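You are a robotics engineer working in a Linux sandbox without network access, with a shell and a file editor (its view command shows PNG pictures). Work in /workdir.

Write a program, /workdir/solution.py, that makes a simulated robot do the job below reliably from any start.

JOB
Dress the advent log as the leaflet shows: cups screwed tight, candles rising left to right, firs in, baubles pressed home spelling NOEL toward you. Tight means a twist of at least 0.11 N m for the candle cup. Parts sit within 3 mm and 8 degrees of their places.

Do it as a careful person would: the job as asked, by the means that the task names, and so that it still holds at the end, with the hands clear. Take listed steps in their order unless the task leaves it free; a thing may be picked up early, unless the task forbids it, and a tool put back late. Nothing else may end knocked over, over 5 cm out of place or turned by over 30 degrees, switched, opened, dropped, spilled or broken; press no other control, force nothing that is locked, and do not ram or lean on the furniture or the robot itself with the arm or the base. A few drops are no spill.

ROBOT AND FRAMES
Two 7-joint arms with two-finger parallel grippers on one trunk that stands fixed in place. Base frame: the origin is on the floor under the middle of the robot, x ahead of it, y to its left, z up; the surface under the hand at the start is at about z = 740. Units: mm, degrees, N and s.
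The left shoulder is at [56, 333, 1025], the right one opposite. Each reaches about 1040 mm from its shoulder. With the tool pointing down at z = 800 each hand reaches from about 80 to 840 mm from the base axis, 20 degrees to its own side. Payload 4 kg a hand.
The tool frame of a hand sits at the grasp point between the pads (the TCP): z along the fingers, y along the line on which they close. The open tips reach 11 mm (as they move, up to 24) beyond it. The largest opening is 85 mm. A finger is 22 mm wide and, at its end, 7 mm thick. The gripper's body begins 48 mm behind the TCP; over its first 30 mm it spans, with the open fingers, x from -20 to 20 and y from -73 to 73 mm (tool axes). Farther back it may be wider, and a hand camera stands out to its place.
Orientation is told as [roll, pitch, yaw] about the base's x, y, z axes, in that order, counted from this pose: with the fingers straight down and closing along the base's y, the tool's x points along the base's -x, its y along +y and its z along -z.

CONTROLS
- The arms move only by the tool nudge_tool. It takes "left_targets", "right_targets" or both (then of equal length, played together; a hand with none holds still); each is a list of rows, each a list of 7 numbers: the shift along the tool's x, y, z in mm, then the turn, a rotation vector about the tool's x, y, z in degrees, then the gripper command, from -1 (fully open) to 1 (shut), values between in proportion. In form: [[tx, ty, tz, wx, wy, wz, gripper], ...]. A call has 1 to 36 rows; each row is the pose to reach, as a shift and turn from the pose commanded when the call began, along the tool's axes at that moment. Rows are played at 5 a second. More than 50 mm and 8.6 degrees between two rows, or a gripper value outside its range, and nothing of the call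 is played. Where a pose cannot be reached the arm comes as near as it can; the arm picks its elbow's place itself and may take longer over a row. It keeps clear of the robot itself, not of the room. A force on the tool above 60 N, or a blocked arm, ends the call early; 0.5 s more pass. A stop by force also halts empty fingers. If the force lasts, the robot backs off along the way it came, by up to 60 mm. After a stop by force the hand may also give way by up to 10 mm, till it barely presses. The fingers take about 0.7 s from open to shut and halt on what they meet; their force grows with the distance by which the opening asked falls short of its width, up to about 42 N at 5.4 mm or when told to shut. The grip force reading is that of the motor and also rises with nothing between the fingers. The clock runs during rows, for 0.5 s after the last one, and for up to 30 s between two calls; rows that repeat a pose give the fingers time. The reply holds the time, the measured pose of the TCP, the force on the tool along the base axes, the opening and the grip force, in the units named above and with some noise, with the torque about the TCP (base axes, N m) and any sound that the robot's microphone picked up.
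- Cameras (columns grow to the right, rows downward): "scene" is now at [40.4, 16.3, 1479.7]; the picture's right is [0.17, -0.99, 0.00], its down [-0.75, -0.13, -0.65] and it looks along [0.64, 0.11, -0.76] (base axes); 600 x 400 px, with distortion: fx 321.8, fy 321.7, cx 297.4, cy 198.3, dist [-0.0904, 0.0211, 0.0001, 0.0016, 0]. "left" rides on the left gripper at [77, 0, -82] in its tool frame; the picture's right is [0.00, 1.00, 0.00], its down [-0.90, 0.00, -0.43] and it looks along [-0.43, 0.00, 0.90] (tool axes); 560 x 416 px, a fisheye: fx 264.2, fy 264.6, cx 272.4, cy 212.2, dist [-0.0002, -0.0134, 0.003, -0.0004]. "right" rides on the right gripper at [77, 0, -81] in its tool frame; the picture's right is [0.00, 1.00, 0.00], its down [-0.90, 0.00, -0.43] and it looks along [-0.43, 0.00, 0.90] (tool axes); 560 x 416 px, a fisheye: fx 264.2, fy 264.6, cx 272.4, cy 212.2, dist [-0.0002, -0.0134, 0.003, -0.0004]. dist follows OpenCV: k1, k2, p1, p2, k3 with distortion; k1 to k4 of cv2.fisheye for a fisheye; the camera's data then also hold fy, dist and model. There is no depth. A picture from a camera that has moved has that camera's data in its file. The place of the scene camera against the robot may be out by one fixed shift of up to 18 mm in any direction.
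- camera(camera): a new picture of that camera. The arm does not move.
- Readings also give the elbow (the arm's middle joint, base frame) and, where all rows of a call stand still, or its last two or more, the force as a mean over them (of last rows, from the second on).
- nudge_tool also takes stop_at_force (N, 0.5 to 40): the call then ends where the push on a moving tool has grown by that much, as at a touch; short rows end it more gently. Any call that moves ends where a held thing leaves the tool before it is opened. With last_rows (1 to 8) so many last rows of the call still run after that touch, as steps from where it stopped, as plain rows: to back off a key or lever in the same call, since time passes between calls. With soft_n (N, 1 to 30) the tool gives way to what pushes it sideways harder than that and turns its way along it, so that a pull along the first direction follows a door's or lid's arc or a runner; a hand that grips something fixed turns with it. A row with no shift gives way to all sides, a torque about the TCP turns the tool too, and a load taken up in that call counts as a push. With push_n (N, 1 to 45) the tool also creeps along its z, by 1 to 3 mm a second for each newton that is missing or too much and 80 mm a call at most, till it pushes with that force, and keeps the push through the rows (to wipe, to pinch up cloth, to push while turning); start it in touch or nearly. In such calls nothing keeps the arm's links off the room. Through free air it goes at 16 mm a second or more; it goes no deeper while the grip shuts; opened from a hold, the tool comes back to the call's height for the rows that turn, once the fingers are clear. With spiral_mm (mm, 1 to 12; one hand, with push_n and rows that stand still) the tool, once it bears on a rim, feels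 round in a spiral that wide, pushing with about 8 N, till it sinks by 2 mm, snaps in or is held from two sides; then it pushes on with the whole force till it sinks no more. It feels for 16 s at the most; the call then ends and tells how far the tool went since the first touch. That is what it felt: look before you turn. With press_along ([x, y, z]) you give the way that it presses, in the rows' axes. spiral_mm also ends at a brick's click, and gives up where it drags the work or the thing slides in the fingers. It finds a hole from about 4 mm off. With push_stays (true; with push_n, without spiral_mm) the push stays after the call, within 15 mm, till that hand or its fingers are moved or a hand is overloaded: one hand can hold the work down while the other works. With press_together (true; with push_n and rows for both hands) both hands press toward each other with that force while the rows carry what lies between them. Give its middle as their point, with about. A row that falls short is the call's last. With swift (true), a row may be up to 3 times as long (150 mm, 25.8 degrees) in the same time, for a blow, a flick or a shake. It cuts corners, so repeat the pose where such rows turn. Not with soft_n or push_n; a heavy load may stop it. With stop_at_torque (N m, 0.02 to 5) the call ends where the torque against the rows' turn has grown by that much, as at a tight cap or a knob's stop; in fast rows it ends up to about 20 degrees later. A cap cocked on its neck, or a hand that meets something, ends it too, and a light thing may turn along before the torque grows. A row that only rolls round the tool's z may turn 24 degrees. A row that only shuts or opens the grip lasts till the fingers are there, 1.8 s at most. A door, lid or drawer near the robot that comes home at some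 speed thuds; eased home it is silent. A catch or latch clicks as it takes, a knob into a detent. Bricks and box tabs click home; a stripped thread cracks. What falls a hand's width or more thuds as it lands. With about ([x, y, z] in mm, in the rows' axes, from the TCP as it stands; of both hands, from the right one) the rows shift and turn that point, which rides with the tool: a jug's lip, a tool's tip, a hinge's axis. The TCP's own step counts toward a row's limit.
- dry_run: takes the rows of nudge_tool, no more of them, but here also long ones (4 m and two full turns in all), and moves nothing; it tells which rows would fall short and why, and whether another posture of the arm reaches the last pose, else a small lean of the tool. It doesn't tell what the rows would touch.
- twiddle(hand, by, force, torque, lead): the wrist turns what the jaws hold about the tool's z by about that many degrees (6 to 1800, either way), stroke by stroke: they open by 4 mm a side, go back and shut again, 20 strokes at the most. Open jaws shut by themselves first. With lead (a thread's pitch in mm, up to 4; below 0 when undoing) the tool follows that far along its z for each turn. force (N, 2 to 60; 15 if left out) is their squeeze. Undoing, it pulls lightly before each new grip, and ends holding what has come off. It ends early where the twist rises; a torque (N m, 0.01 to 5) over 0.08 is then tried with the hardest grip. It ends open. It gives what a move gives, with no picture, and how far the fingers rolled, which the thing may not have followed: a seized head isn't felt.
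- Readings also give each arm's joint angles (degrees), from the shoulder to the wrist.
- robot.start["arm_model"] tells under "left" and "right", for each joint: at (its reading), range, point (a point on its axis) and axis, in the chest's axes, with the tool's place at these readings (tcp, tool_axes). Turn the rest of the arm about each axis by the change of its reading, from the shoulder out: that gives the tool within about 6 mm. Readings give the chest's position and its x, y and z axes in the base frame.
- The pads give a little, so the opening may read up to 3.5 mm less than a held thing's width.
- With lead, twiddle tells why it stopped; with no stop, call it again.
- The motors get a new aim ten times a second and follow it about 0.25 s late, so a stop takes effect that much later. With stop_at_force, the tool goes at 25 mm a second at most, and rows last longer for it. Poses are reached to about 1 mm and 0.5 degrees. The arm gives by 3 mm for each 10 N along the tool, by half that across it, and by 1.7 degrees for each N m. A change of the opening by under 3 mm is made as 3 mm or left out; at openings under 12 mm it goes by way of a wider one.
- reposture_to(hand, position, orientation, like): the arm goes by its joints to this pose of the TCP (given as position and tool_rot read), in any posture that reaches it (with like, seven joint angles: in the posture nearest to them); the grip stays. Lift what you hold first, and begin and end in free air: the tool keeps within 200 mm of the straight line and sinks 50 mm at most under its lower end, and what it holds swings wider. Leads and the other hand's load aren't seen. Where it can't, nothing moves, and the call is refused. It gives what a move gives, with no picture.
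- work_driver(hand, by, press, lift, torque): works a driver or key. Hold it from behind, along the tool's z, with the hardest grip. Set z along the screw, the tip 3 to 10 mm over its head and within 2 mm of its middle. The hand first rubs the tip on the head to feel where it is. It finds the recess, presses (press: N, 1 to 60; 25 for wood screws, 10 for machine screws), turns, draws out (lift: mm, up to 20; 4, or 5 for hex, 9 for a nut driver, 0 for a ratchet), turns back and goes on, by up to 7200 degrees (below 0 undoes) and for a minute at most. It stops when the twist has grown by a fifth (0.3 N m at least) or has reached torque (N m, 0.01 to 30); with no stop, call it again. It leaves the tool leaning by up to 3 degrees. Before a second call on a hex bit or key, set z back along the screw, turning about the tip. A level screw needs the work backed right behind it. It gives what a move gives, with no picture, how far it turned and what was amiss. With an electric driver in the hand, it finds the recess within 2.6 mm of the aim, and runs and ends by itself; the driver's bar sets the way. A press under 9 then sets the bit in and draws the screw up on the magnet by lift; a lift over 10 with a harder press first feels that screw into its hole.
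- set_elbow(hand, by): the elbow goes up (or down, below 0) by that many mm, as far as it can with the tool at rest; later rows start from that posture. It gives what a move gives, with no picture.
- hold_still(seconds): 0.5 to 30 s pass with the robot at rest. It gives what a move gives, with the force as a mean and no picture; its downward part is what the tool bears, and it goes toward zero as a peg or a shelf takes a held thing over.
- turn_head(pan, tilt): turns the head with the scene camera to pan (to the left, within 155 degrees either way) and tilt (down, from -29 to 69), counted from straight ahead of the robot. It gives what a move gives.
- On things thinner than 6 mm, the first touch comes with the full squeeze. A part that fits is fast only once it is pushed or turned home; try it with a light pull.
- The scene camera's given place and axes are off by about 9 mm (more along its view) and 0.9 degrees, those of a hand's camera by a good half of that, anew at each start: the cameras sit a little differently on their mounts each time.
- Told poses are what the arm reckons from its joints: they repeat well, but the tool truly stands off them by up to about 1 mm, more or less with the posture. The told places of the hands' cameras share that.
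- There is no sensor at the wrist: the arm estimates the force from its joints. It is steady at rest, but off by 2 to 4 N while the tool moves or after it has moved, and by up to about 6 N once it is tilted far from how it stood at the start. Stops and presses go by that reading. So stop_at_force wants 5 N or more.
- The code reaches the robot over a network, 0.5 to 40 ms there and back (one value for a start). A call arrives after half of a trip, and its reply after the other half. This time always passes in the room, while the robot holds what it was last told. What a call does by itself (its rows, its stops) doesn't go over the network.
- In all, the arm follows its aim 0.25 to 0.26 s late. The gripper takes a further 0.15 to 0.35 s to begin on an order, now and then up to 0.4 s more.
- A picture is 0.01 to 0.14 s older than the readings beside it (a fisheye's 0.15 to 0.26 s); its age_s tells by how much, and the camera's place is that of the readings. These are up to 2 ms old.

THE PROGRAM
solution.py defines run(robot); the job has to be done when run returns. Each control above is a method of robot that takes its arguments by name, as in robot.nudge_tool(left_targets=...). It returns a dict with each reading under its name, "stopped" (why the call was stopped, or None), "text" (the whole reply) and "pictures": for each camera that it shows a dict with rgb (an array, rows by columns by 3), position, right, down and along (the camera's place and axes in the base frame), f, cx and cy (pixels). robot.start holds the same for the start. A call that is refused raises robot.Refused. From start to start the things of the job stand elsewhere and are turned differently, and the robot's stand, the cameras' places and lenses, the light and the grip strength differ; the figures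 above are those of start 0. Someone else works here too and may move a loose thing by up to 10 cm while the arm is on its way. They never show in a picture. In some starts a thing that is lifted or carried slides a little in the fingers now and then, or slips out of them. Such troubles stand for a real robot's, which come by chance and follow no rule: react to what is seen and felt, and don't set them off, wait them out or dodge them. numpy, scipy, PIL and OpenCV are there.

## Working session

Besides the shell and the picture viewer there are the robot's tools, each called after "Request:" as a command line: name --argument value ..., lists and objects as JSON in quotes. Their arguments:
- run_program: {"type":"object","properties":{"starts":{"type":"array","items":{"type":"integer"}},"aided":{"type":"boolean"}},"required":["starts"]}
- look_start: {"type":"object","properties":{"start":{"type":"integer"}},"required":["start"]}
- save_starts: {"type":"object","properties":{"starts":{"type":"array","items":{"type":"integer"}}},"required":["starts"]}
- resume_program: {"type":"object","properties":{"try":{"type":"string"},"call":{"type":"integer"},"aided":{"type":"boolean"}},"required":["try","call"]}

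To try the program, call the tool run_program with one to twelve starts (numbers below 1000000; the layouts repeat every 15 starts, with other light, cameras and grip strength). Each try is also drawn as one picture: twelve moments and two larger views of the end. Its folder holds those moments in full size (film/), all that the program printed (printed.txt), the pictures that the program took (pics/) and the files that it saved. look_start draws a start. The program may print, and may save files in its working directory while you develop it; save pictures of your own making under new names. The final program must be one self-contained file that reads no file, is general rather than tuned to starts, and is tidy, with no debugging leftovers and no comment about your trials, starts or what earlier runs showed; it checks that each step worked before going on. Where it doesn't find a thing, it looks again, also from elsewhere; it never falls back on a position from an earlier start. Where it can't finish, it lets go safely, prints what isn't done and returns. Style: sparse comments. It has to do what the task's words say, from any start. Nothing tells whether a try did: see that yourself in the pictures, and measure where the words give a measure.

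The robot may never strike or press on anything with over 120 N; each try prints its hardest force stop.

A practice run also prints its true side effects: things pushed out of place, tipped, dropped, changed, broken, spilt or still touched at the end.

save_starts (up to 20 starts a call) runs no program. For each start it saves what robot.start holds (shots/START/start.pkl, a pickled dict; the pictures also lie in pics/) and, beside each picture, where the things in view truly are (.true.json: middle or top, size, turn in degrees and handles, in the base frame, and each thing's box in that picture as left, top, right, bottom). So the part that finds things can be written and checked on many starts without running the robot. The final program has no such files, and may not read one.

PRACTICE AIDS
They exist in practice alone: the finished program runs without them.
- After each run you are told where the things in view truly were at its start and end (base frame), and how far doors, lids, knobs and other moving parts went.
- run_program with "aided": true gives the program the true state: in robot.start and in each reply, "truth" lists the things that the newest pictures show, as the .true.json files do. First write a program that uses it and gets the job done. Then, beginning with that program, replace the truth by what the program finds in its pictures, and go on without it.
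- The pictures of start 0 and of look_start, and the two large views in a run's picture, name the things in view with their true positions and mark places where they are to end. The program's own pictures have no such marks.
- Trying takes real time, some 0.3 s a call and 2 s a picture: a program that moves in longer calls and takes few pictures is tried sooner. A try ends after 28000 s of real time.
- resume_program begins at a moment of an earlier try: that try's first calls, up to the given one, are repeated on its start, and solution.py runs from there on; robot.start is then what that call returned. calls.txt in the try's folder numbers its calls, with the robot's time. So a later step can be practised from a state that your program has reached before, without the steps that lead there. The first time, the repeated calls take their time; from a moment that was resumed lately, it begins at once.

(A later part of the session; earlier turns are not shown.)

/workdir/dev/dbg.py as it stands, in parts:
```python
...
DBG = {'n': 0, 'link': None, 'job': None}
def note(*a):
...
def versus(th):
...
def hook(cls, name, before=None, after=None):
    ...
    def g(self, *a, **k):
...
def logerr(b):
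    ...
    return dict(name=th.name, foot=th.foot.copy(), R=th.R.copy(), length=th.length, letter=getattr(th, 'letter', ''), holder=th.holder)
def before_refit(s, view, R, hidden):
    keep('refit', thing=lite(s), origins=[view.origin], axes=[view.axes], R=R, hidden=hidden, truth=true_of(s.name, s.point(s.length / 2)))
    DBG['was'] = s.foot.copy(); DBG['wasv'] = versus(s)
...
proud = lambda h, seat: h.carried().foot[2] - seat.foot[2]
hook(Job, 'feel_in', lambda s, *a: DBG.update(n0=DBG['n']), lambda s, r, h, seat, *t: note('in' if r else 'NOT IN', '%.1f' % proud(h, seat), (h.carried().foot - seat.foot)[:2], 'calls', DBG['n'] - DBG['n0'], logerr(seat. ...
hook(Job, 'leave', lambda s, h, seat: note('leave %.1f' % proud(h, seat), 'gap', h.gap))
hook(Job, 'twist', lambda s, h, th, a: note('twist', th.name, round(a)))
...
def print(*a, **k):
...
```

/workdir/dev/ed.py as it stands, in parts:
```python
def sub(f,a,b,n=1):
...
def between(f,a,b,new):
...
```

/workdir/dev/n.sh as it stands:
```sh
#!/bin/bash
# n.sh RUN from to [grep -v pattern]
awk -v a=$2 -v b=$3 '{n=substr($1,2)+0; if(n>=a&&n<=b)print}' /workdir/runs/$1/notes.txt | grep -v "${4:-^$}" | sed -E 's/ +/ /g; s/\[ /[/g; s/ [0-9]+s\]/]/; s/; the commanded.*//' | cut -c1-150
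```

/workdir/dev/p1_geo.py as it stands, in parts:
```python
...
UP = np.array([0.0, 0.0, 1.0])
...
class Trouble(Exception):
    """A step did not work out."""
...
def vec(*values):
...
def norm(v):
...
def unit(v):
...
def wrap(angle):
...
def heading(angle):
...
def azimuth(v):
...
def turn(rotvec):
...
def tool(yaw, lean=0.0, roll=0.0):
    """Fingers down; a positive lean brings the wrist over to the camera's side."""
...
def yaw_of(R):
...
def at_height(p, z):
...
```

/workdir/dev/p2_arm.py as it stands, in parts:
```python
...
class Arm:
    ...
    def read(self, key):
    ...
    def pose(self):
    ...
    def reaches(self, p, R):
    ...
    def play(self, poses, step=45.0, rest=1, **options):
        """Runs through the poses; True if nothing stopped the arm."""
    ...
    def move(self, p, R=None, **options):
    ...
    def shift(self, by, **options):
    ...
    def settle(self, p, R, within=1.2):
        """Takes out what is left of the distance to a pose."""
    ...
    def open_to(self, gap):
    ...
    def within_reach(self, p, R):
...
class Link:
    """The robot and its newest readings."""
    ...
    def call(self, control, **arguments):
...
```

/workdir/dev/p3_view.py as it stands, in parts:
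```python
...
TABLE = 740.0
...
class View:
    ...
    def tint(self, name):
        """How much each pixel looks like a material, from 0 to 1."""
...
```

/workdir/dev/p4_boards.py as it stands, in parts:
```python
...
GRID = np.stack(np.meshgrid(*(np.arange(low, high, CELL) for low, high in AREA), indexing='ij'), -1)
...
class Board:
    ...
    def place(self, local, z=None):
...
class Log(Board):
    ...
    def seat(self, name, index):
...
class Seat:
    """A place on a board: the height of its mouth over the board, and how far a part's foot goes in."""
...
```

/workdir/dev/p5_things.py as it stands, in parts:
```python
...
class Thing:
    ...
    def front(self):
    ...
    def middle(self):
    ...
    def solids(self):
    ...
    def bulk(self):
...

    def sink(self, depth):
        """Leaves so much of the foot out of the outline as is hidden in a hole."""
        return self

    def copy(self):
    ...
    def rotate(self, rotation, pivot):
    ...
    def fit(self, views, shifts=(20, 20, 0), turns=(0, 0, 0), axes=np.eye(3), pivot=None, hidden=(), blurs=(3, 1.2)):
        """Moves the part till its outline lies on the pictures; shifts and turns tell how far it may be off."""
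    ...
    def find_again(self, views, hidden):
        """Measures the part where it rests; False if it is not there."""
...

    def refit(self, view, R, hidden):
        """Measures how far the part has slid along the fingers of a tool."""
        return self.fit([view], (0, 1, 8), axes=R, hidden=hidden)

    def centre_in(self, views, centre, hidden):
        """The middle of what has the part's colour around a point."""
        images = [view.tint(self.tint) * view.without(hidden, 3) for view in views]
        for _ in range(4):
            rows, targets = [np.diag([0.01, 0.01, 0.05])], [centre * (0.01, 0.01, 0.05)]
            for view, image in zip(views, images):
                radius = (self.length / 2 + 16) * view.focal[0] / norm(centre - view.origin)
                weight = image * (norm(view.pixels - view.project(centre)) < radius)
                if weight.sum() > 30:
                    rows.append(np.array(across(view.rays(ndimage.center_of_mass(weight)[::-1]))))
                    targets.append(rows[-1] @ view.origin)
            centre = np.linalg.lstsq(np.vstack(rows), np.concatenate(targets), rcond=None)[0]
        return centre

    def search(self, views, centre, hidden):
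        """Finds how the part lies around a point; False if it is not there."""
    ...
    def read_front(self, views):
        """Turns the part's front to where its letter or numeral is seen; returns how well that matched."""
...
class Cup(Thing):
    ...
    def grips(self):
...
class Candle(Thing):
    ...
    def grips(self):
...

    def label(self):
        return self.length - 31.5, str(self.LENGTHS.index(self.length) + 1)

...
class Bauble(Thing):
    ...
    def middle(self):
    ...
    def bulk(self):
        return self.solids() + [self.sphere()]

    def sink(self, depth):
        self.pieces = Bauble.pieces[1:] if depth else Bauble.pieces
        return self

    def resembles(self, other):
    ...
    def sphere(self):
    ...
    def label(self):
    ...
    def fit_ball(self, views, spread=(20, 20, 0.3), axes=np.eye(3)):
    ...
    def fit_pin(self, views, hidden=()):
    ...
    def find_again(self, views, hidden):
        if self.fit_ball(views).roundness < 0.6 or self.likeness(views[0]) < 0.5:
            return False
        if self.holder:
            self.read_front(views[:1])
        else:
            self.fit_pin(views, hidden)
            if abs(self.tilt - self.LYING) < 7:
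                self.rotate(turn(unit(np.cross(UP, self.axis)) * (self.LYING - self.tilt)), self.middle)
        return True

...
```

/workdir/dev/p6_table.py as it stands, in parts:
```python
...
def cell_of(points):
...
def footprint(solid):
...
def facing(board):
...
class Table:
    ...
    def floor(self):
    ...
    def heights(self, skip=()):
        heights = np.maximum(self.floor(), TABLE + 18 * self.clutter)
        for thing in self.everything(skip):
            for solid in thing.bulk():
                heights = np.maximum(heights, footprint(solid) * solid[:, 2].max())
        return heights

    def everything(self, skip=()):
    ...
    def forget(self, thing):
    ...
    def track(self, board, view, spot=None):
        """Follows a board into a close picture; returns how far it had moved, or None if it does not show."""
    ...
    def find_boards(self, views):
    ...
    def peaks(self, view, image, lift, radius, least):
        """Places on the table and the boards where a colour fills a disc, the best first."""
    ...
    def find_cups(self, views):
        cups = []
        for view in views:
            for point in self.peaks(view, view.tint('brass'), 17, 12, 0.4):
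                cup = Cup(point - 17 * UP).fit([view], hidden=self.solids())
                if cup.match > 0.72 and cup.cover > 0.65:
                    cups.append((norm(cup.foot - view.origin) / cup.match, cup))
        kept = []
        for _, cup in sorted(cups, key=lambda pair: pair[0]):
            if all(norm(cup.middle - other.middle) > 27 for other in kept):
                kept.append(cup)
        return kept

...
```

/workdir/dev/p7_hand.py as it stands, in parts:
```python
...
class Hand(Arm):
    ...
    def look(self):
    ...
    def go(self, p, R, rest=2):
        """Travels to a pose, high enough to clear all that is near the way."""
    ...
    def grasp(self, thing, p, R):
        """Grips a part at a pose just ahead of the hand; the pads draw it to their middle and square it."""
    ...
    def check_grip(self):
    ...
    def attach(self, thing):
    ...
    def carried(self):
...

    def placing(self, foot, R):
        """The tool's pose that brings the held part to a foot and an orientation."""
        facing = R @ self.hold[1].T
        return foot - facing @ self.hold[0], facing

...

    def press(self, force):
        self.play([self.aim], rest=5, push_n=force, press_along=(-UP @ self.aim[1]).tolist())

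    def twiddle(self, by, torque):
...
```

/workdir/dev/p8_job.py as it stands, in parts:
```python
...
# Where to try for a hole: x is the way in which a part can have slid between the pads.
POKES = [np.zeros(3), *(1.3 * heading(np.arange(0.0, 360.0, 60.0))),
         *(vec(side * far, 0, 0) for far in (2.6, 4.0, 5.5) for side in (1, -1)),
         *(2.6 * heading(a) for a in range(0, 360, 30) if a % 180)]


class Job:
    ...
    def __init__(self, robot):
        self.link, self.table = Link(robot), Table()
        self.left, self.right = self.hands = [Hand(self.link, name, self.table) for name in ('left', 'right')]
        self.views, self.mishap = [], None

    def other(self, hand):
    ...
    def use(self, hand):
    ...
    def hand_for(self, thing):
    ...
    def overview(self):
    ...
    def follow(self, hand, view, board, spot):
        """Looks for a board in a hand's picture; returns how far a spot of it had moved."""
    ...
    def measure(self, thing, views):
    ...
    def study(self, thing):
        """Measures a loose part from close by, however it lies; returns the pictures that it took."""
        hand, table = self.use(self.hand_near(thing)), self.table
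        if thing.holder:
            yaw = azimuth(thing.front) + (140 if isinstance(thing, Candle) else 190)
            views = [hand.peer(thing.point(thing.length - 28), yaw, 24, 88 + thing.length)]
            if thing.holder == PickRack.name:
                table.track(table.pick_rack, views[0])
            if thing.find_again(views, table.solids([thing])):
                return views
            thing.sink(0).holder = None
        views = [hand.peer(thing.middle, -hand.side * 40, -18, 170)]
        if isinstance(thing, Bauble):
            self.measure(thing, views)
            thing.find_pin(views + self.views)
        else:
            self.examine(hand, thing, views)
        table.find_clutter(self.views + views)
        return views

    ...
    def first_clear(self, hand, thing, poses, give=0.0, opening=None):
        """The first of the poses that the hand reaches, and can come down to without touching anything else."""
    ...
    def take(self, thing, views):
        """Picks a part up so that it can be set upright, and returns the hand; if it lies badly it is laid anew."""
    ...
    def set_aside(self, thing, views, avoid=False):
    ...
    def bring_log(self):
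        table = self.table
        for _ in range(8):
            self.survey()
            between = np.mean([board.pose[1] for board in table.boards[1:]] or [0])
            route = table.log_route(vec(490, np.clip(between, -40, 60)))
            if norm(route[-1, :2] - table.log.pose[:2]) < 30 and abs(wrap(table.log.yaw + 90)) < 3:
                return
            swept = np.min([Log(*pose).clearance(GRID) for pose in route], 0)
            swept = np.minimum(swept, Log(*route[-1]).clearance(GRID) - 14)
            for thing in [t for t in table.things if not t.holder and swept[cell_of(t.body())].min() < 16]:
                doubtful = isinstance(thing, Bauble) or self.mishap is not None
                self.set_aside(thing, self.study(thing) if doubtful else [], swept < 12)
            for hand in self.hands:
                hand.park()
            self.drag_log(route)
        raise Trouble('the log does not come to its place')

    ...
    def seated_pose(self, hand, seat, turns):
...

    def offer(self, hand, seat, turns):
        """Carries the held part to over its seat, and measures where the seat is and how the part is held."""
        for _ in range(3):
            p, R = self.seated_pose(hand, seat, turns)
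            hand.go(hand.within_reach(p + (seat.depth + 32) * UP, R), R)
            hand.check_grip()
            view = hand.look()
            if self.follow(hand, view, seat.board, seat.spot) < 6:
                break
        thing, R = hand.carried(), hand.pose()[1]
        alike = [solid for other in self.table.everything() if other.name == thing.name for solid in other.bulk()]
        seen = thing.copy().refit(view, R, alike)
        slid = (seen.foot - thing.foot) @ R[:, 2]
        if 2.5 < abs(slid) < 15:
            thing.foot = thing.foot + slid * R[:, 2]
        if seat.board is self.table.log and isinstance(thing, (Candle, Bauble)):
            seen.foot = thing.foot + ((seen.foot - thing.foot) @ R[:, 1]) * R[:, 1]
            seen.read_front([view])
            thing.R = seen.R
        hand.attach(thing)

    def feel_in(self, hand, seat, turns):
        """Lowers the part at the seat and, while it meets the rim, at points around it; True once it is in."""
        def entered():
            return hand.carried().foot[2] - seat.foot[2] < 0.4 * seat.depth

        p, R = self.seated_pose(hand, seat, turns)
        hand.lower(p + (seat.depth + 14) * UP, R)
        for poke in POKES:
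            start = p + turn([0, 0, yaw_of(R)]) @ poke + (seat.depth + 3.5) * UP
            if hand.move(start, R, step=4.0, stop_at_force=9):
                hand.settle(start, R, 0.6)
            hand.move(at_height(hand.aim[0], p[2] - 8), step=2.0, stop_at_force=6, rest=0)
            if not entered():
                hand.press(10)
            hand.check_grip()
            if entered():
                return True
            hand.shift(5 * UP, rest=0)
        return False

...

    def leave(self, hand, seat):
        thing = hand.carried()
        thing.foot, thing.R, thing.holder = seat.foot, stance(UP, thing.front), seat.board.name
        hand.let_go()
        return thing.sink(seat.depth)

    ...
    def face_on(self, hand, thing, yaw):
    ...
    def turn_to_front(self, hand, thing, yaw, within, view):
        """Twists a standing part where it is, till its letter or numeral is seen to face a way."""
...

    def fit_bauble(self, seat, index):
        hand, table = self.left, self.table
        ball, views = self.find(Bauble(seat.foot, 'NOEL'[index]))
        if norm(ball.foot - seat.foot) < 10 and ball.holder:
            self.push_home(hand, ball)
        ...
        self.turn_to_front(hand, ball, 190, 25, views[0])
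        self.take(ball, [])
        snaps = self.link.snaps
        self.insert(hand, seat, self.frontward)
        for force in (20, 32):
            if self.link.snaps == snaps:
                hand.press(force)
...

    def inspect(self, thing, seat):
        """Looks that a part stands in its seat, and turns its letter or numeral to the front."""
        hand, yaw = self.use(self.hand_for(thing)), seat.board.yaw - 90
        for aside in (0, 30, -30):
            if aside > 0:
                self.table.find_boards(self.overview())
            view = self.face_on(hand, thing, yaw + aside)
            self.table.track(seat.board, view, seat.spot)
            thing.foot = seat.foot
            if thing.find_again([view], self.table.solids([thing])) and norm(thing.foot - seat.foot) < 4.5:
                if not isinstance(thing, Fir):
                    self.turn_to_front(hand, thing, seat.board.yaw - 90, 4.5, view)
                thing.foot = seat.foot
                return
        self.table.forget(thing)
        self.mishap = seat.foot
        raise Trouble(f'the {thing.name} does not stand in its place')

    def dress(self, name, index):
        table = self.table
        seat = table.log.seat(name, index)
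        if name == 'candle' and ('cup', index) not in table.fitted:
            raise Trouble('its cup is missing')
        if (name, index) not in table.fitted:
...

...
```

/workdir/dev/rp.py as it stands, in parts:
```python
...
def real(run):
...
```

View /workdir/v/a.png

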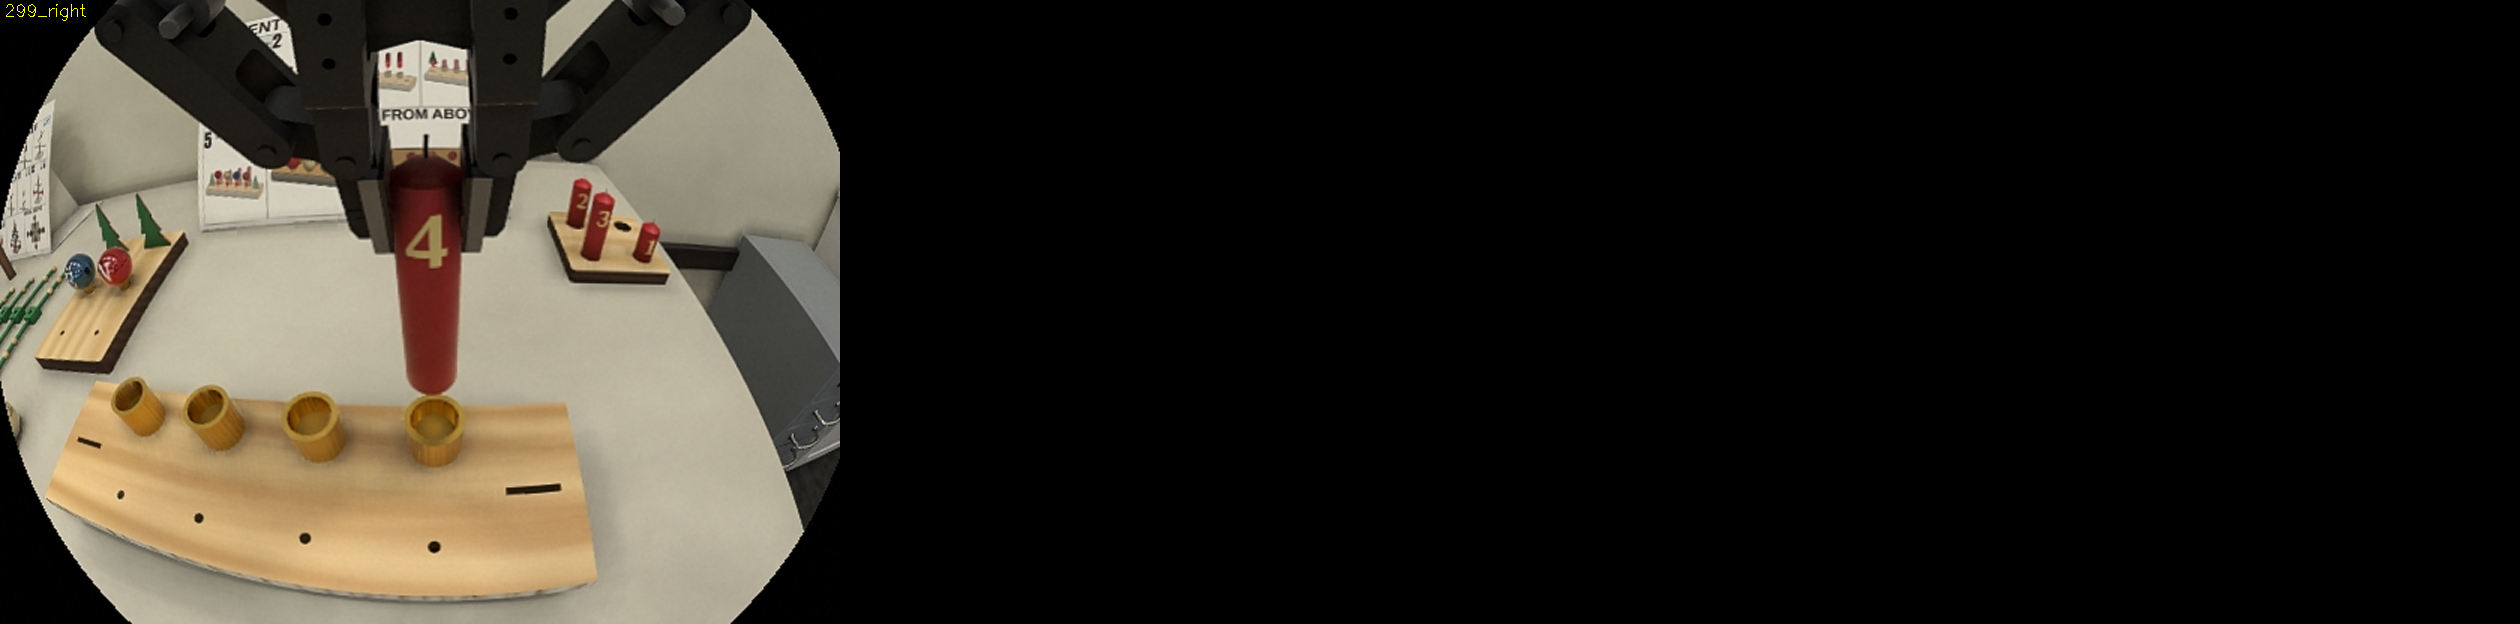

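```bash
cd /workdir/dev && for s in 51 53 54 56 57 58 59; do ./n.sh 017_start$s 0 9999 | awk -v s=$s '/== /{k=$3;kk=$4} /hold1/{h=$0; sub(/.*err /,"",h); sub(/ ->.*/,"",h)} /\] (NOT IN|in) /{ if(k=="fir"){x=$0; sub(/^[^ ]* /,"",x); sub(/ \[[0-9.]* [-0-9. ]*\] err/," L",x); print s,kk,h,"|",x}}'; done | sed 's/tilt //; s/yaw //; s/calls /c/'; cat lib.py | head -20; echo $PYTHONPATH; sed -n '/^class Log/,/^class PickRack/p' p4_boards.py; sed -n '/def snap/,/^class Seat/p' p4_boards.py | head -50
```

```text
51 2 [-0. -0.5 0.4] 0/0 88/88 | in 0.0 [-1.8 0.3] c16 L [1.1 -0.2 0.8]
51 1 [-0.1 0.4 0.3] 0/0 -92/-92 | in 0.1 [0.2 0.1] c5 L [0.2 0.7 0.6]
53 2 [0. 0.3 5.6] 0/0 90/91 | NOT IN 5.5 [1.8 0.9] c138 L [-1.6 -1.2 -0.6]
53 2 [-0.1 0. 3.6] 0/0 90/90 | in 3.5 [1.9 0.8] c33 L [-1.6 -1.2 -0.6]
53 1 [-0.8 0.1 0.3] 0/0 -89/-89 | in 0.4 [1.8 -0.9] c15 L [-1.4 0.7 -0.1]
54 2 [-0.5 -0.1 -0.3] 0/1 90/-90 | in 0.2 [-0.4 -0.8] c5 L [0.2 0.1 0.2]
54 1 [-0.3 0.5 27.1] 0/0 -90/-90 | NOT IN 24.2 [1.3 0.2] c93 L [-1.5 0.1 -0. ]
54 1 [-0.4 -0.1 -0.1] 0/0 -90/-90 | in -0.1 [-0. 0.2] c5 L [-0.9 -0.9 -0.1]
56 2 [0.2 0.5 -0.8] 0/0 90/90 | in -0.5 [-0.5 -0.1] c5 L [0.8 0. -0.2]
56 1 [-0. -0.9 -0.6] 0/0 -90/-90 | in -0.4 [0.8 -1. ] c9 L [-0.5 0.5 -0.2]
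57 2 [0.3 -0.3 -0.6] 0/0 90/90 | in -0.2 [-0.1 1. ] c11 L [-0.1 -1.5 0.4]
57 1 [0.3 -0.1 -0.2] 0/0 -90/-90 | in -0.2 [0.7 0.4] c3 L [-0. -0.5 0.5]
58 2 [0.8 -0. -0.4] 0/0 90/90 | in -0.2 [0.3 -0.2] c3 L [0.2 0.6 -0.1]
58 1 [0.4 1. 6.5] 0/0 -90/-90 | in 4.6 [2.4 1.1] c97 L [0.1 0.5 0.7]
59 2 [-0.2 -0.6 -0. ] 0/0 92/92 | in 3.9 [-0.5 -1.5] c22 L [0.3 1. -0.6]
59 1 [0.1 0.7 -0.1] 0/0 -87/-87 | in -0.2 [-0.4 -0.3] c5 L [-0.3 1. -0.4]
import glob,os
for _f in sorted(glob.glob('/workdir/dev/p[0-9]_*.py')): exec(compile(open(_f).read(),_f,'exec'))
from dv import *
from tr import *
from rp import *
def RV(run,call):
    P=pic(run,call); return View(P,mounts(run).get(P["hand"],np.zeros(6)))
class Log(Board):
    name, size, top = 'log', (360, 114), 785.0
    studs = [(x, 30.0) for x in ROW]
    holes = [(x, -30.0) for x in ROW]
    slots = [(-152.0, 0.0), (152.0, 0.0)]
    marks = holes + slots

    def pinch(self, stud, yaw, lean):
        """The pose of a hand whose fingertips hold a stud."""
        R = tool(self.yaw + yaw, lean)
        return self.place(stud, self.top + 2 + 11 * np.sin(np.radians(abs(lean)))) - 24 * R[:, 2], R

    def seat(self, name, index):
        spots, mouth, depth = {'cup': (self.studs, 11, 8), 'candle': (self.studs, 28, 14),
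                               'fir': (self.slots, 0, 12), 'bauble': (self.holes, 0, 14)}[name]
        return Seat(self, spots[index], mouth, depth)


class PickRack(Board):
    def snap(self, views, within=14.0, spot=None):
        """Corrects the pose by the marks, most by those near a spot; returns the darkness of those that agree."""
        start, seen = self.pose.copy(), []
        for limit in (within, within / 2, within / 3):
            seen = [(view, *pair) for view in views for pair in self.pairs(view, limit)]
            weights = [1 if spot is None else 120 / (40 + norm(vec(*mark) - spot)) for _, mark, _ in seen]

            def misses(pose):
                self.pose = pose
                off = [w * (view.project(self.place(mark)) - pixel) for w, (view, mark, pixel) in zip(weights, seen)]
                return np.concatenate(off + [(pose - start) / (12, 12, 1.5)])

            self.pose = least_squares(misses, self.pose, loss='soft_l1').x
        return sum(view.sample(view.light, pixel) ** 2 for view, _, pixel in seen)


class Log(Board):
    name, size, top = 'log', (360, 114), 785.0
    studs = [(x, 30.0) for x in ROW]
    holes = [(x, -30.0) for x in ROW]
    slots = [(-152.0, 0.0), (152.0, 0.0)]
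    marks = holes + slots

    def pinch(self, stud, yaw, lean):
        """The pose of a hand whose fingertips hold a stud."""
        R = tool(self.yaw + yaw, lean)
        return self.place(stud, self.top + 2 + 11 * np.sin(np.radians(abs(lean)))) - 24 * R[:, 2], R

    def seat(self, name, index):
        spots, mouth, depth = {'cup': (self.studs, 11, 8), 'candle': (self.studs, 28, 14),
                               'fir': (self.slots, 0, 12), 'bauble': (self.holes, 0, 14)}[name]
        return Seat(self, spots[index], mouth, depth)


class PickRack(Board):
    name, size, top = 'pick rack', (140, 230), 760.0
    holes = [(-35.0, -75.0), (35.0, -75.0), (-35.0, 0.0), (35.0, 0.0)]
    slots = [(-40.0, 82.0), (40.0, 82.0)]
    marks = holes + slots

    def orient(self, views):
        self.snap(views, 20.0)
        return self


class CandleRack(Board):
    name, size, top, laden = 'candle rack', (120, 120), 756.0, ('red',)
    holes = [(x, y) for y in (-32.0, 32.0) for x in (-32.0, 32.0)]

    def orient(self, views):
```

```bash
cd /workdir/dev && cat > /tmp/t.py <<'E'
import re,glob
for d in sorted(glob.glob('/workdir/runs/017*')):
    J={int(l.split()[0]):l for l in open(d+'/joints.txt')}
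    out=[]
    for l in open(d+'/notes.txt'):
        m=re.search(r'== (\w+)',l)
        if m: k=m[1]
        m=re.match(r'\[(\d+) .*?\] in ',l)
        if m:
            n=int(m[1]); g=[[float(x) for x in s.split()] for s in re.findall(r'\[(.*?)\]',J[n])]; gp=[[float(x) for x in s.split()] for s in re.findall(r'\[(.*?)\]',J[n-1])]
            o=3 if k in('cup','candle') else 0
            if g[o+2][2]>5: out.append((k,n,gp[o][2]-g[o][2],g[o+2][2]))
    print(d[-2:],out)
E
python3 /tmp/t.py; ./n.sh 017_start56 0 9999 | grep -A8 "== bauble 1" | head -12 | cut -c1-100
```

```text
51 [('cup', 245, 7.0, 10.0)]
53 [('fir', 759, 12.0, 10.0)]
54 [('cup', 137, 7.0, 10.0), ('cup', 163, 7.0, 10.0), ('bauble', 1032, 2.0, 9.0)]
55 []
56 []
57 []
58 [('candle', 285, 14.0, 9.0)]
59 []
[398] == bauble 1
[403] survey [492.9 29.2 -90.3] err [-0.1 0.2 -0.3] N* O E* L
[406] read N 0.78 0/0 yaw -94/-94
[406] read N 0.78 0/0 yaw -94/-94
[408] read N 0.79 0/0 yaw -95/-94
[409] take bauble N [698.1 309.5 797. ] -5 err [-0.3 -0.7 0.5] tilt 0/0 yaw -95/-94 m 0.00
[414] set_elbow [698. 309.8 822.3] 
[416] hold1 err [0.3 -0.4 0.1] tilt 0/0 yaw -90/-90 -> tool [-0. 0.4 0.7] m 0.00
[416] read N 0.68 0/0 yaw -89/-90
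--
[593] == bauble 1
[595] read N 0.79 0/0 yaw -90/-90
```

```bash
cd /workdir/dev && cat build.sh; ./n.sh 017_start56 416 426 | cut -c1-100; python3 -c "
from rp import *
r=real('017_start56'); print(r[416], r[420], r[421])"; cat > x1.py <<'E'

def run(robot):
    link = Link.__new__(Link); link.robot, link.state, link.snaps = robot, dict(robot.start), 0
    hand = Arm.__new__(Arm); hand.link, hand.name, hand.side = link, 'left', 1.0
    hand.aim, hand.opening = hand.pose(), 0.0
    p, R = hand.aim
    def tell(tag):
        hand.move(start + 3 * UP, R, step=4.0)
        t = [t for t in link.call('camera', camera='left')['truth'] if 'bauble' in t['name']]
        t = min(t, key=lambda t: norm(vec(*t['centre']) - p))
        print(tag, np.round(low - p, 1), t['tilt'], np.round(vec(*t['centre']) - hand.pose()[0], 1))
    start = p + vec(0, 5, -28.5); low = p
    tell('0')
    for tag, step, force, n in (('B', 1.0, 5, 4), ('A', 2.0, 6, 4), ('P', 2.0, 6, 2)):
        for i in range(n):
            hand.move(start, R, step=4.0); hand.settle(start, R, 0.6)
            hand.move(hand.aim[0] - 12 * UP, step=step, stop_at_force=force, rest=0)
            if tag == 'P': hand.play([hand.aim], rest=5, push_n=10, press_along=(-UP @ hand.aim[1]).tolist())
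            low = hand.pose()[0]
            hand.shift(5 * UP, rest=0)
            tell(tag)
E
cat p1_geo.py p2_arm.py x1.py > ../solution.py
```

```text
#!/bin/bash
cd /workdir/dev; cat p[0-9]_*.py "$@" > /workdir/solution.py; python3 -m py_compile /workdir/solution.py && python3 -m pyflakes /workdir/solution.py 2>/dev/null; wc -l /workdir/solution.py
[416] hold1 err [0.3 -0.4 0.1] tilt 0/0 yaw -90/-90 -> tool [-0. 0.4 0.7] m 0.00
[416] read N 0.68 0/0 yaw -89/-90
[420] nudge_tool [461.3 128.3 821.9] heard: snap|stopped in row 12 (left hand): the force on the too
[420] in 0.2 [0.5 -0.3] calls 4 [492.5 29.4 -90.4] err [-0.5 0.4 -0.4]
[420] leave 0.2 gap 44.8
[424] read N 0.79 0/0 yaw -91/-90
[424] read N 0.79 0/0 yaw -91/-90
[424] inspected bauble err [-0.3 0.1 -0.5] tilt 0/0 yaw -91/-90 m 0.00
[424] == bauble 3
416 420 421
```

Request:
resume_program --try "017_start56" --call 416 --aided true

```text
start 56: the program ran to its end; ended at 1279 s after 61 calls; force stops 0; side effects: log bauble is still touched; picture: runs/018_start56/film.png
truly, at the start (base frame, mm): birch log middle [637.0, 19.0, 768.0], turned -98.0 degrees; advent candle middle [695.0, -329.0, 775.0], turned -84.0 degrees; advent candle middle [752.0, -259.0, 783.0], turned -84.0 degrees; advent candle middle [689.0, -266.0, 790.0], turned -84.0 degrees; advent candle middle [759.0, -323.0, 798.0], turned -84.0 degrees; flat fir middle [787.0, 379.0, 794.0], turned -94.0 degrees; flat fir middle [782.0, 299.0, 794.0], turned -94.0 degrees; candle cup middle [516.0, -158.0, 754.0], turned -63.0 degrees; letter bauble middle [700.0, 310.0, 779.0], turned -94.0 degrees; candle cup middle [555.0, -357.0, 754.0], turned 155.0 degrees; letter bauble middle [407.0, 364.0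, 757.0], turned 24.0 degrees; candle cup middle [584.0, -225.0, 754.0], turned -85.0 degrees; letter bauble middle [705.0, 380.0, 779.0], turned -94.0 degrees; candle cup middle [528.0, -263.0, 754.0], turned -102.0 degrees; letter bauble middle [478.0, 171.0, 757.0], turned 145.0 degrees; pick rack middle [703.0, 345.0, 750.0], turned -94.0 degrees
truly, at the end (base frame, mm): birch log middle [493.0, 29.0, 768.0], turned -90.0 degrees; advent candle middle [523.0, 128.0, 830.0], turned -91.0 degrees; advent candle middle [523.0, 62.0, 838.0], turned -90.0 degrees; advent candle middle [523.0, -4.0, 845.0], turned -90.0 degrees; advent candle middle [523.0, -70.0, 853.0], turned -92.0 degrees; flat fir middle [494.0, 181.0, 819.0], turned -90.0 degrees; flat fir middle [493.0, -123.0, 819.0], turned 90.0 degrees; candle cup middle [524.0, 128.0, 799.0], turned -62.0 degrees; letter bauble middle [462.0, 133.0, 827.0], turned -89.0 degrees; candle cup middle [523.0, -4.0, 799.0], turned -142.0 degrees; letter bauble middle [407.0, 364.0, 757.0], turned 24.0 degrees; candle cup middle [523.0, -70.0, 799.0], turned -83.0 degrees; letter bauble middle [705.0, 379.0, 779.0], turned -94.0 degrees; candle cup middle [523.0, 62.0, 799.0], turned -98.0 degrees; letter bauble middle [468.0, 294.0, 757.0], turned -88.0 degrees; pick rack middle [703.0, 344.0, 750.0], turned -94.0 degrees
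0 [0. 0. 0.] 0 [  2.3  -0.1 -17.4]
B [  0.4   4.6 -33.5] 0 [  1.9  -0.5 -17.1]
B [  0.3   5.5 -33.5] 0 [  2.4   0.2 -17.1]
B [ -0.1   4.6 -33.8] 0 [  1.9  -0.1 -17.2]
B [ -0.2   5.4 -33.5] 1 [  2.8  -0.6 -17. ]
A [  0.4   4.1 -33.6] 0 [  2.9  -0.2 -17.6]
A [  0.5   4.1 -33.4] 1 [  2.1   0.5 -17.6]
A [  0.3   5.6 -33.7] 1 [  1.9  -0.2 -17. ]
A [ -0.3   4.6 -33.6] 2 [  2.2  -0.4 -16.9]
P [  1.    5.8 -33.6] 2 [  2.1   0.  -16.9]
P [  1.3   4.3 -33.7] 3 [  1.5  -0.6 -17.1]
```

```bash
cd /workdir/dev && cat > x1.py <<'E'

def run(robot):
    link = Link.__new__(Link); link.robot, link.state, link.snaps = robot, dict(robot.start), 0
    hand = Arm.__new__(Arm); hand.link, hand.name, hand.side = link, 'left', 1.0
    hand.aim, hand.opening = hand.pose(), 0.0
    p, R = hand.aim
    def tell(tag):
        said = [l for l in link.state['text'].split('\n') if 'heard' in l]
        f, q = hand.read('wrist_force'), hand.read('ft_torque')
        T = link.call('camera', camera='left')['truth']
        t = min([t for t in T if 'bauble' in t['name']], key=lambda t: norm(vec(*t['centre']) - p))
        g = [t for t in T if 'birch' in t['name']][0]
        print(tag, np.round(hand.pose()[0] - p, 1), f, q[2], t['centre'], t['yaw'], t['tilt'], g['centre'], g['yaw'], g['tilt'], said)
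    c = vec(462.5, 128.3, 815)
    for a in (5, 10, 0):
        S = turn([0, 0, a])
        hand.move(c + S @ (p - c), S @ R, rest=4); tell('twist %d' % a)
    for z in (3, 6, 10, 16):
        hand.move(p + z * UP, R, step=1.5, rest=4); tell('pull %d' % z)
E
cat p1_geo.py p2_arm.py x1.py > ../solution.py
```

```text
(no output)
```

Request:
resume_program --try "017_start56" --call 420 --aided true

```text
start 56: the program ran to its end; ended at 1242 s after 14 calls; force stops 0; side effects: log bauble is still touched; picture: runs/019_start56/film.png
truly, at the start (base frame, mm): birch log middle [637.0, 19.0, 768.0], turned -98.0 degrees; advent candle middle [695.0, -329.0, 775.0], turned -84.0 degrees; advent candle middle [752.0, -259.0, 783.0], turned -84.0 degrees; advent candle middle [689.0, -266.0, 790.0], turned -84.0 degrees; advent candle middle [759.0, -323.0, 798.0], turned -84.0 degrees; flat fir middle [787.0, 379.0, 794.0], turned -94.0 degrees; flat fir middle [782.0, 299.0, 794.0], turned -94.0 degrees; candle cup middle [516.0, -158.0, 754.0], turned -63.0 degrees; letter bauble middle [700.0, 310.0, 779.0], turned -94.0 degrees; candle cup middle [555.0, -357.0, 754.0], turned 155.0 degrees; letter bauble middle [407.0, 364.0, 757.0], turned 24.0 degrees; candle cup middle [584.0, -225.0, 754.0], turned -85.0 degrees; letter bauble middle [705.0, 380.0, 779.0], turned -94.0 degrees; candle cup middle [528.0, -263.0, 754.0], turned -102.0 degrees; letter bauble middle [478.0, 171.0, 757.0], turned 145.0 degrees; pick rack middle [703.0, 345.0, 750.0], turned -94.0 degrees
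truly, at the end (base frame, mm): birch log middle [487.0, 30.0, 777.0], turned -90.0 degrees; advent candle middle [525.0, 128.0, 837.0], turned -91.0 degrees; advent candle middle [526.0, 61.0, 843.0], turned -90.0 degrees; advent candle middle [526.0, -5.0, 849.0], turned -90.0 degrees; advent candle middle [528.0, -71.0, 855.0], turned -92.0 degrees; flat fir middle [496.0, 181.0, 831.0], turned -90.0 degrees; flat fir middle [496.0, -123.0, 824.0], turned 90.0 degrees; candle cup middle [521.0, 129.0, 806.0], turned -62.0 degrees; letter bauble middle [462.0, 128.0, 819.0], turned -90.0 degrees; candle cup middle [521.0, -3.0, 803.0], turned -142.0 degrees; letter bauble middle [407.0, 364.0, 757.0], turned 24.0 degrees; candle cup middle [521.0, -69.0, 802.0], turned -83.0 degrees; letter bauble middle [705.0, 379.0, 779.0], turned -94.0 degrees; candle cup middle [521.0, 63.0, 805.0], turned -98.0 degrees; letter bauble middle [468.0, 294.0, 757.0], turned -88.0 degrees; pick rack middle [703.0, 344.0, 750.0], turned -94.0 degrees
twist 5 [ 0.1 -0.3  0.1] [ 0.4  1.7 -2.7] -0.6 [463.0, 128.0, 805.0] -90.0 0 [493.0, 29.0, 768.0] -90.0 0 []
twist 10 [-0.1 -0.5  0.3] [-1.5 -1.3 -1.8] -0.71 [463.0, 128.0, 805.0] -90.0 0 [493.0, 29.0, 768.0] -90.0 0 []
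twist 0 [0.9 0.9 0.4] [1.8 1.6 0.8] 0.8 [464.0, 129.0, 805.0] -91.0 0 [493.0, 30.0, 768.0] -91.0 0 []
pull 3 [-0.8  0.9  0.5] [ 3.   0.6 -5.6] 0.81 [463.0, 129.0, 805.0] -91.0 0 [492.0, 30.0, 768.0] -90.0 0 []
pull 6 [-0.4  0.1  4.2] [ 1.4  2.3 -8.5] 0.51 [463.0, 128.0, 808.0] -91.0 1 [492.0, 29.0, 770.0] -91.0 1 []
pull 10 [ 0.2 -0.8  8.7] [  2.    0.  -10.8] 0.44 [464.0, 128.0, 813.0] -91.0 3 [491.0, 29.0, 773.0] -90.0 3 []
pull 16 [-0.3  0.  15.1] [ 1.2  0.  -9.9] 0.43 [462.0, 128.0, 819.0] -90.0 7 [487.0, 30.0, 777.0] -90.0 7 []
```

```bash
cd /workdir/dev && mkdir -p old3 && cp p*.py dbg.py old3/ && cat ed.py && cat > /tmp/e.py <<'E'
from ed import *
T,B,H,J='p5_things.py','p6_table.py','p7_hand.py','p8_job.py'
between(T,'''    def refit(self, view, R, hidden):
        """Measures how far''','    def centre_in(','')
between(T,'''    def refit(self, view, R, hidden):
        top = ''','    def label(','')
sub(T,'''
    def refit(self, view, R, hidden):
        return self

''','''
''')
sub(T,'''    def refit(self, view, R, hidden):
        return self.fit_ball([view], (0.01, 1, 8), R)
''','''    def refit(self, view, R):
        """Measures the bauble between the pads of a tool: it is a little off their middle, or has slid along them."""
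        slid = (self.copy().fit_ball([view], (0.01, 1, 8), R).foot - self.foot) @ R[:, 2]
        self.foot = self.foot + slid * (R[:, 2] if abs(slid) > 2.8 else 0.7 * R[:, 0])
''')
sub(T,'''    def sink(self, depth):
        """Leaves so much''','''    def relief(self):
        """The part's height over the cells of the table."""
        return np.max([footprint(solid) * solid[:, 2].max() for solid in self.solids()], 0)

    def sink(self, depth):
        """Leaves so much''')
sub(T,'''        return self.solids() + [self.sphere()]
''','''        return self.solids() + [self.sphere()]

    def relief(self):
        rise = np.sqrt(np.maximum(self.RADIUS ** 2 - norm(GRID - self.middle[:2]) ** 2, 0))
        return np.maximum(super().relief(), (rise > 0) * (self.middle[2] + rise))
''')
sub(T,'''            self.read_front(views[:1])
        else:
            self.fit_pin(views, hidden)
            if abs(self.tilt - self.LYING) < 7:
                self.rotate(turn(unit(np.cross(UP, self.axis)) * (self.LYING - self.tilt)), self.middle)
''','''            return self.read_front(views[:1]) > self.LEGIBLE or self.holder != Log.name
        self.fit_pin(views, hidden)
        if abs(self.tilt - self.LYING) < 7:
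            self.rotate(turn(unit(np.cross(UP, self.axis)) * (self.LYING - self.tilt)), self.middle)
''')
sub(B,'''        heights = np.maximum(self.floor(), TABLE + 18 * self.clutter)
        for thing in self.everything(skip):
            for solid in thing.bulk():
                heights = np.maximum(heights, footprint(solid) * solid[:, 2].max())
        return heights
''','''        reliefs = [thing.relief() for thing in self.everything(skip)]
        return np.max([self.floor(), TABLE + 18 * self.clutter, *reliefs], 0)
''')
sub(B,'''        cups = []
        for view in views:
            for point in self.peaks(view, view.tint('brass'), 17, 12, 0.4):
                cup = Cup(point - 17 * UP).fit([view], hidden=self.solids())
                if cup.match > 0.72 and cup.cover > 0.65:
''','''        """The cups that stand on the bare table."""
        cups = []
        for view in views:
            for point in self.peaks(view, view.tint('brass'), 17, 12, 0.4):
                cup = Cup(point - 17 * UP).fit([view], hidden=self.solids())
                if cup.match > 0.72 and cup.cover > 0.65 and cup.foot[2] < TABLE + 1:
''')
sub(H,'''    def placing(self, foot, R):''','''    def slipped(self, down):
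        """Allows for the held part having slid along the fingers, by so much in height."""
        if abs(down) > 1.5:
            self.hold = self.hold[0] - vec(0, 0, down / self.aim[1][2, 2]), self.hold[1]

    def placing(self, foot, R):''')
sub(H,'''    def press(self, force):
        self.play([self.aim], rest=5, push_n=force, press_along=(-UP @ self.aim[1]).tolist())
''','''    def press(self, force, **options):
        self.play([self.aim], rest=5, push_n=force, press_along=(-UP @ self.aim[1]).tolist(), **options)
''')
sub(J,'''POKES = [np.zeros(3), *(1.3 * heading(np.arange(0.0, 360.0, 60.0))),
         *(vec(side * far, 0, 0) for far in (2.6, 4.0, 5.5) for side in (1, -1)),
         *(2.6 * heading(a) for a in range(0, 360, 30) if a % 180)]
''','''POKES = [(0, 0), (1.5, 0), (-1.5, 0), (0, 1.2), (0, -1.2), (3, 0), (-3, 0), (0, 2.4), (0, -2.4),
         *itertools.product((1.8, -1.8), (1.4, -1.4)), (4.5, 0), (-4.5, 0)]
''')
sub(J,"self.views, self.mishap = [], None","self.views, self.hindrances, self.mishap = [], [], None")
sub(J,'''        if isinstance(thing, Bauble):
            self.measure(thing, views)
''','''        if isinstance(thing, Bauble):
            thing.foot = thing.foot + (table.floor()[cell_of(thing.middle)] + thing.RADIUS - thing.middle[2]) * UP
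            self.measure(thing, views)
''')
sub(J,'''                doubtful = isinstance(thing, Bauble) or self.mishap is not None
                self.set_aside(thing, self.study(thing) if doubtful else [], swept < 12)
''','''                tries = sum(norm(thing.middle - old) < 15 for old in self.hindrances)
                self.hindrances.append(thing.middle)
                if tries < 3:
                    doubtful = tries or isinstance(thing, Bauble) or self.mishap is not None
                    self.set_aside(thing, self.study(thing) if doubtful else [], swept < 12)
''')
between(J,'    def offer(','    def leave(','''    def offer(self, hand, seat, turns):
        """Carries the held part to over its seat, and measures where the seat is and how the part is held."""
        for _ in range(3):
            p, R = self.seated_pose(hand, seat, turns)
            hand.go(hand.within_reach(p + (seat.depth + 32) * UP, R), R)
            hand.check_grip()
            view = hand.look()
            if self.follow(hand, view, seat.board, seat.spot) < 6:
                break
        self.check_hold(hand, view, seat)

    def check_hold(self, hand, view, seat):
        thing = hand.carried()
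        if isinstance(thing, Bauble):
            thing.refit(view, hand.pose()[1])
        if seat.board is self.table.log and isinstance(thing, (Candle, Bauble)):
            if thing.read_front([view]) < thing.LEGIBLE and isinstance(thing, Bauble):
                raise Trouble('the letter has turned out of sight')
        hand.attach(thing)

    def poke(self, hand, seat, pose, offset):
        """Lowers the held part beside the middle of its seat; returns how far above its place it comes to rest."""
        def level():
            return hand.carried().foot[2] - seat.foot[2]

        p, R = pose
        swings = isinstance(hand.held, Bauble)
        start = p + turn([0, 0, yaw_of(R)]) @ vec(*offset, 0) + (seat.depth + 3.5) * UP
        above = at_height(start, max(start[2], hand.aim[0][2]))
        if hand.play([(above, R), (start, R)], step=4.0, stop_at_force=9):
            hand.settle(start, R, 0.6)
            hand.move(at_height(hand.aim[0], p[2] - (0 if swings else 8)), step=1.2 if swings else 2.0,
                      stop_at_force=6, rest=0)
        if level() > 2.5 and not (swings and level() > seat.depth - 2.5):
            hand.press(10)
        hand.check_grip()
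        return level()

    def insert(self, hand, seat, turns):
        """Puts the held part into its seat; unless it goes straight in, the hand feels for the rim and the hole."""
        self.offer(hand, seat, turns)
        pose = self.seated_pose(hand, seat, turns)
        if abs(self.poke(hand, seat, pose, (0, 0))) < 2.5:
            return
        hand.shift((seat.depth + 6) * UP, step=10.0, rest=0)
        hand.slipped(self.poke(hand, seat, pose, (0, 5)) - seat.depth)
        pose = self.seated_pose(hand, seat, turns)
        for offset in POKES:
            hand.move(at_height(hand.aim[0], max(hand.aim[0][2], pose[0][2] + seat.depth) + 5), step=10.0, rest=0)
            if self.poke(hand, seat, pose, offset) < 0.4 * seat.depth:
                return
        raise Trouble(f'the {hand.held.name} does not go in')

''')
sub(J,'''        self.take(ball, [])
        snaps = self.link.snaps
        self.insert(hand, seat, self.frontward)
        for force in (20, 32):
''','''        self.take(ball, [])
        snaps = self.link.snaps
        self.start_bauble(hand, seat)
        for force in (20, 32):
''')
sub(J,'''    def fit_bauble(self''','''    def start_bauble(self, hand, seat):
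        """Sets a bauble's pin half way in and trues up the letter, which cannot be turned once it is home."""
        half = Seat(seat.board, seat.spot, 0, seat.depth - 6)
        for _ in range(2):
            self.insert(hand, half, lambda: [facing(seat.board)])
            self.check_hold(hand, hand.look(), half)
            foot = hand.carried().foot
            if foot[2] < seat.board.top - 3:
                hand.move(*hand.placing(foot, facing(seat.board)))
                return hand.shift(-16 * UP, step=2.0, stop_at_force=6, rest=0)
        raise Trouble('the bauble does not go in')

    def pull_out(self, ball, seat):
        """Draws a bauble out of the log, while the other hand holds the nearer end of the log down."""
        log = seat.board
        helper = self.left if ball.foot[1] > log.pose[1] else self.right
        hand, corner = self.other(helper), log.place((np.sign(seat.spot[0]) * 166, -38), log.top + 14)
        leans = [tool(log.yaw + 90 - helper.side * yaw, lean) for yaw, lean in ((90, 40), (70, 40), (-90, -40))]
        hold = self.first_clear(helper, ball, [(corner - 24 * R[:, 2], R) for R in leans], opening=5)
        grip = self.first_clear(hand, ball, ball.grips())
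        if hold is None or grip is None:
            raise Trouble('the letter is askew, and there is no room to draw the bauble out')
        self.use(helper).opening, hand.opening = 0.0, ball.width + ball.SPARE
        helper.go(*hold)
        helper.shift(-16 * UP, step=2.0, stop_at_force=6, rest=0)
        helper.press(40, push_stays=True)
        hand.opening = ball.width + ball.SPARE
        hand.go(hand.within_reach(grip[0] + 36 * UP, grip[1]), grip[1])
        hand.grasp(ball, *grip)
        hand.shift(40 * UP, step=3.0)
        helper.shift(30 * UP)

    def fit_bauble(self''')
sub(J,"self.use(helper).opening, hand.opening = 0.0, ball.width + ball.SPARE","self.use(helper).opening = 0.0")
between(J,'    def inspect(','    def dress(','''    def inspect(self, thing, seat):
        """Looks that a part stands in its seat, with its letter or numeral to the front."""
        hand, found = self.use(self.hand_for(thing)), False
        for aside in (0, 30, -30):
            if aside > 0:
                self.table.find_boards(self.overview())
            view = self.face_on(hand, thing, seat.board.yaw - 90 + aside)
            self.table.track(seat.board, view, seat.spot)
            thing.foot, yaw = seat.foot, seat.board.yaw - 90
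            if thing.find_again([view], self.table.solids([thing])) and norm(thing.foot - seat.foot) < 4.5:
                if isinstance(thing, Candle):
                    self.turn_to_front(hand, thing, yaw, 4.5, view)
                thing.foot, found = seat.foot, True
                if not isinstance(thing, Bauble) or abs(wrap(azimuth(thing.front) - yaw)) < 6.5:
                    return
        if found:
            self.pull_out(thing, seat)
            raise Trouble('the letter stood askew')
        self.table.forget(thing)
        self.mishap = seat.foot
        raise Trouble(f'the {thing.name} does not stand in its place')

''')
D='dbg.py'
between(D,'def before_refit','proud = ','''hook(Job, 'check_hold', lambda s, h, *a: DBG.update(was=h.carried().foot.copy(), wasv=versus(h.carried())), lambda s, r, h, *a: note('hold1', DBG['wasv'], '-> tool', (h.carried().foot - DBG['was']) @ h.aim[1]))
''')
between(D,"hook(Job, 'feel_in'","hook(Job, 'leave'","""hook(Job, 'poke', after=lambda s, r, h, seat, pose, off: note('poke', off, '%.1f' % r, logerr(seat.board) if off == (0, 0) else ''))
hook(Job, 'pull_out', lambda s, *a: note('pull out'))
""")
E
PYTHONPATH=.:$PYTHONPATH python3 /tmp/e.py && ./build.sh dbg.py; grep -n "^class Seat" -A14 p4_boards.py
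```

```text
def sub(f,a,b,n=1):
    s=open(f).read(); assert s.count(a)>=1,(f,a); open(f,'w').write(s.replace(a,b,n))
def between(f,a,b,new):
    s=open(f).read(); i=s.index(a); j=s.index(b,i) if b else len(s); open(f,'w').write(s[:i]+new+s[j:])
2250 /workdir/solution.py
132:class Seat:
133-    """A place on a board: the height of its mouth over the board, and how far a part's foot goes in."""
134-
135-    def __init__(self, board, spot, mouth, depth):
136-        self.board, self.spot, self.mouth, self.depth = board, spot, mouth, depth
137-
138-    @property
139-    def foot(self):
140-        return self.board.place(self.spot, self.board.top + self.mouth - self.depth)
141-
142-
143-def calibrate(sightings):
144-    """How a camera truly sits on its hand, from groups of pictures that each show the log at rest."""
145-    state = np.concatenate([np.zeros(6)] + [log.pose for log, _ in sightings])
146-
```

```bash
cd /workdir/dev && cat > sab.py <<'E'

# practice only: the program drops parts itself, to exercise the recovery
SAB = {'done': set(), 'rng': None}
def sab_offer(s, hand, seat, turns):
    if SAB['rng'] is None:
        SAB['rng'] = np.random.default_rng(int(abs(s.left.mount).sum() * 1e6)); SAB['askew'] = SAB['rng'].integers(4)
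    rng, key = SAB['rng'], (hand.held.name, tuple(seat.spot))
    if key in SAB['done'] or seat.board is not s.table.log: return
    SAB['done'].add(key)
    if rng.random() > RATE[hand.held.name]: return
    p, R = s.seated_pose(hand, seat, turns); a, A = hand.aim
    share = rng.uniform(0.15, 0.95)
    S = A
    if hand.held.name == 'cup' and rng.random() < 0.8:
        S = tool(yaw_of(A), rng.uniform(25, 50))
    q = at_height(a + share * (p - a), p[2] + seat.depth + 60)
    if not hand.reaches(q, S): S = A
    if not hand.reaches(q, S): return
    hand.go(q, S)
    note('SABOTAGE drop', hand.held.name, q)
    hand.open_to(hand.gap + 12); hand.opening = 0.0
    hand.play([hand.aim], rest=4)
RATE = {'cup': 0.4, 'candle': 0.45, 'fir': 0.6, 'bauble': 0.25}
hook(Job, 'offer', sab_offer)
def sab_hold(s, r, hand, view, seat):
    if hand.held.name == 'bauble' and seat.board is s.table.log and SAB['askew'] >= 0 and hand.held.letter == 'NOEL'[SAB['askew']] and hand.carried().foot[2] < 785:
        SAB['askew'] = -1; note('SABOTAGE askew')
        hand.hold = hand.hold[0], hand.hold[1] @ turn([0, 0, 13])
hook(Job, 'check_hold', after=sab_hold)
E
./build.sh dbg.py sab.py
```

```text
2279 /workdir/solution.py
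```

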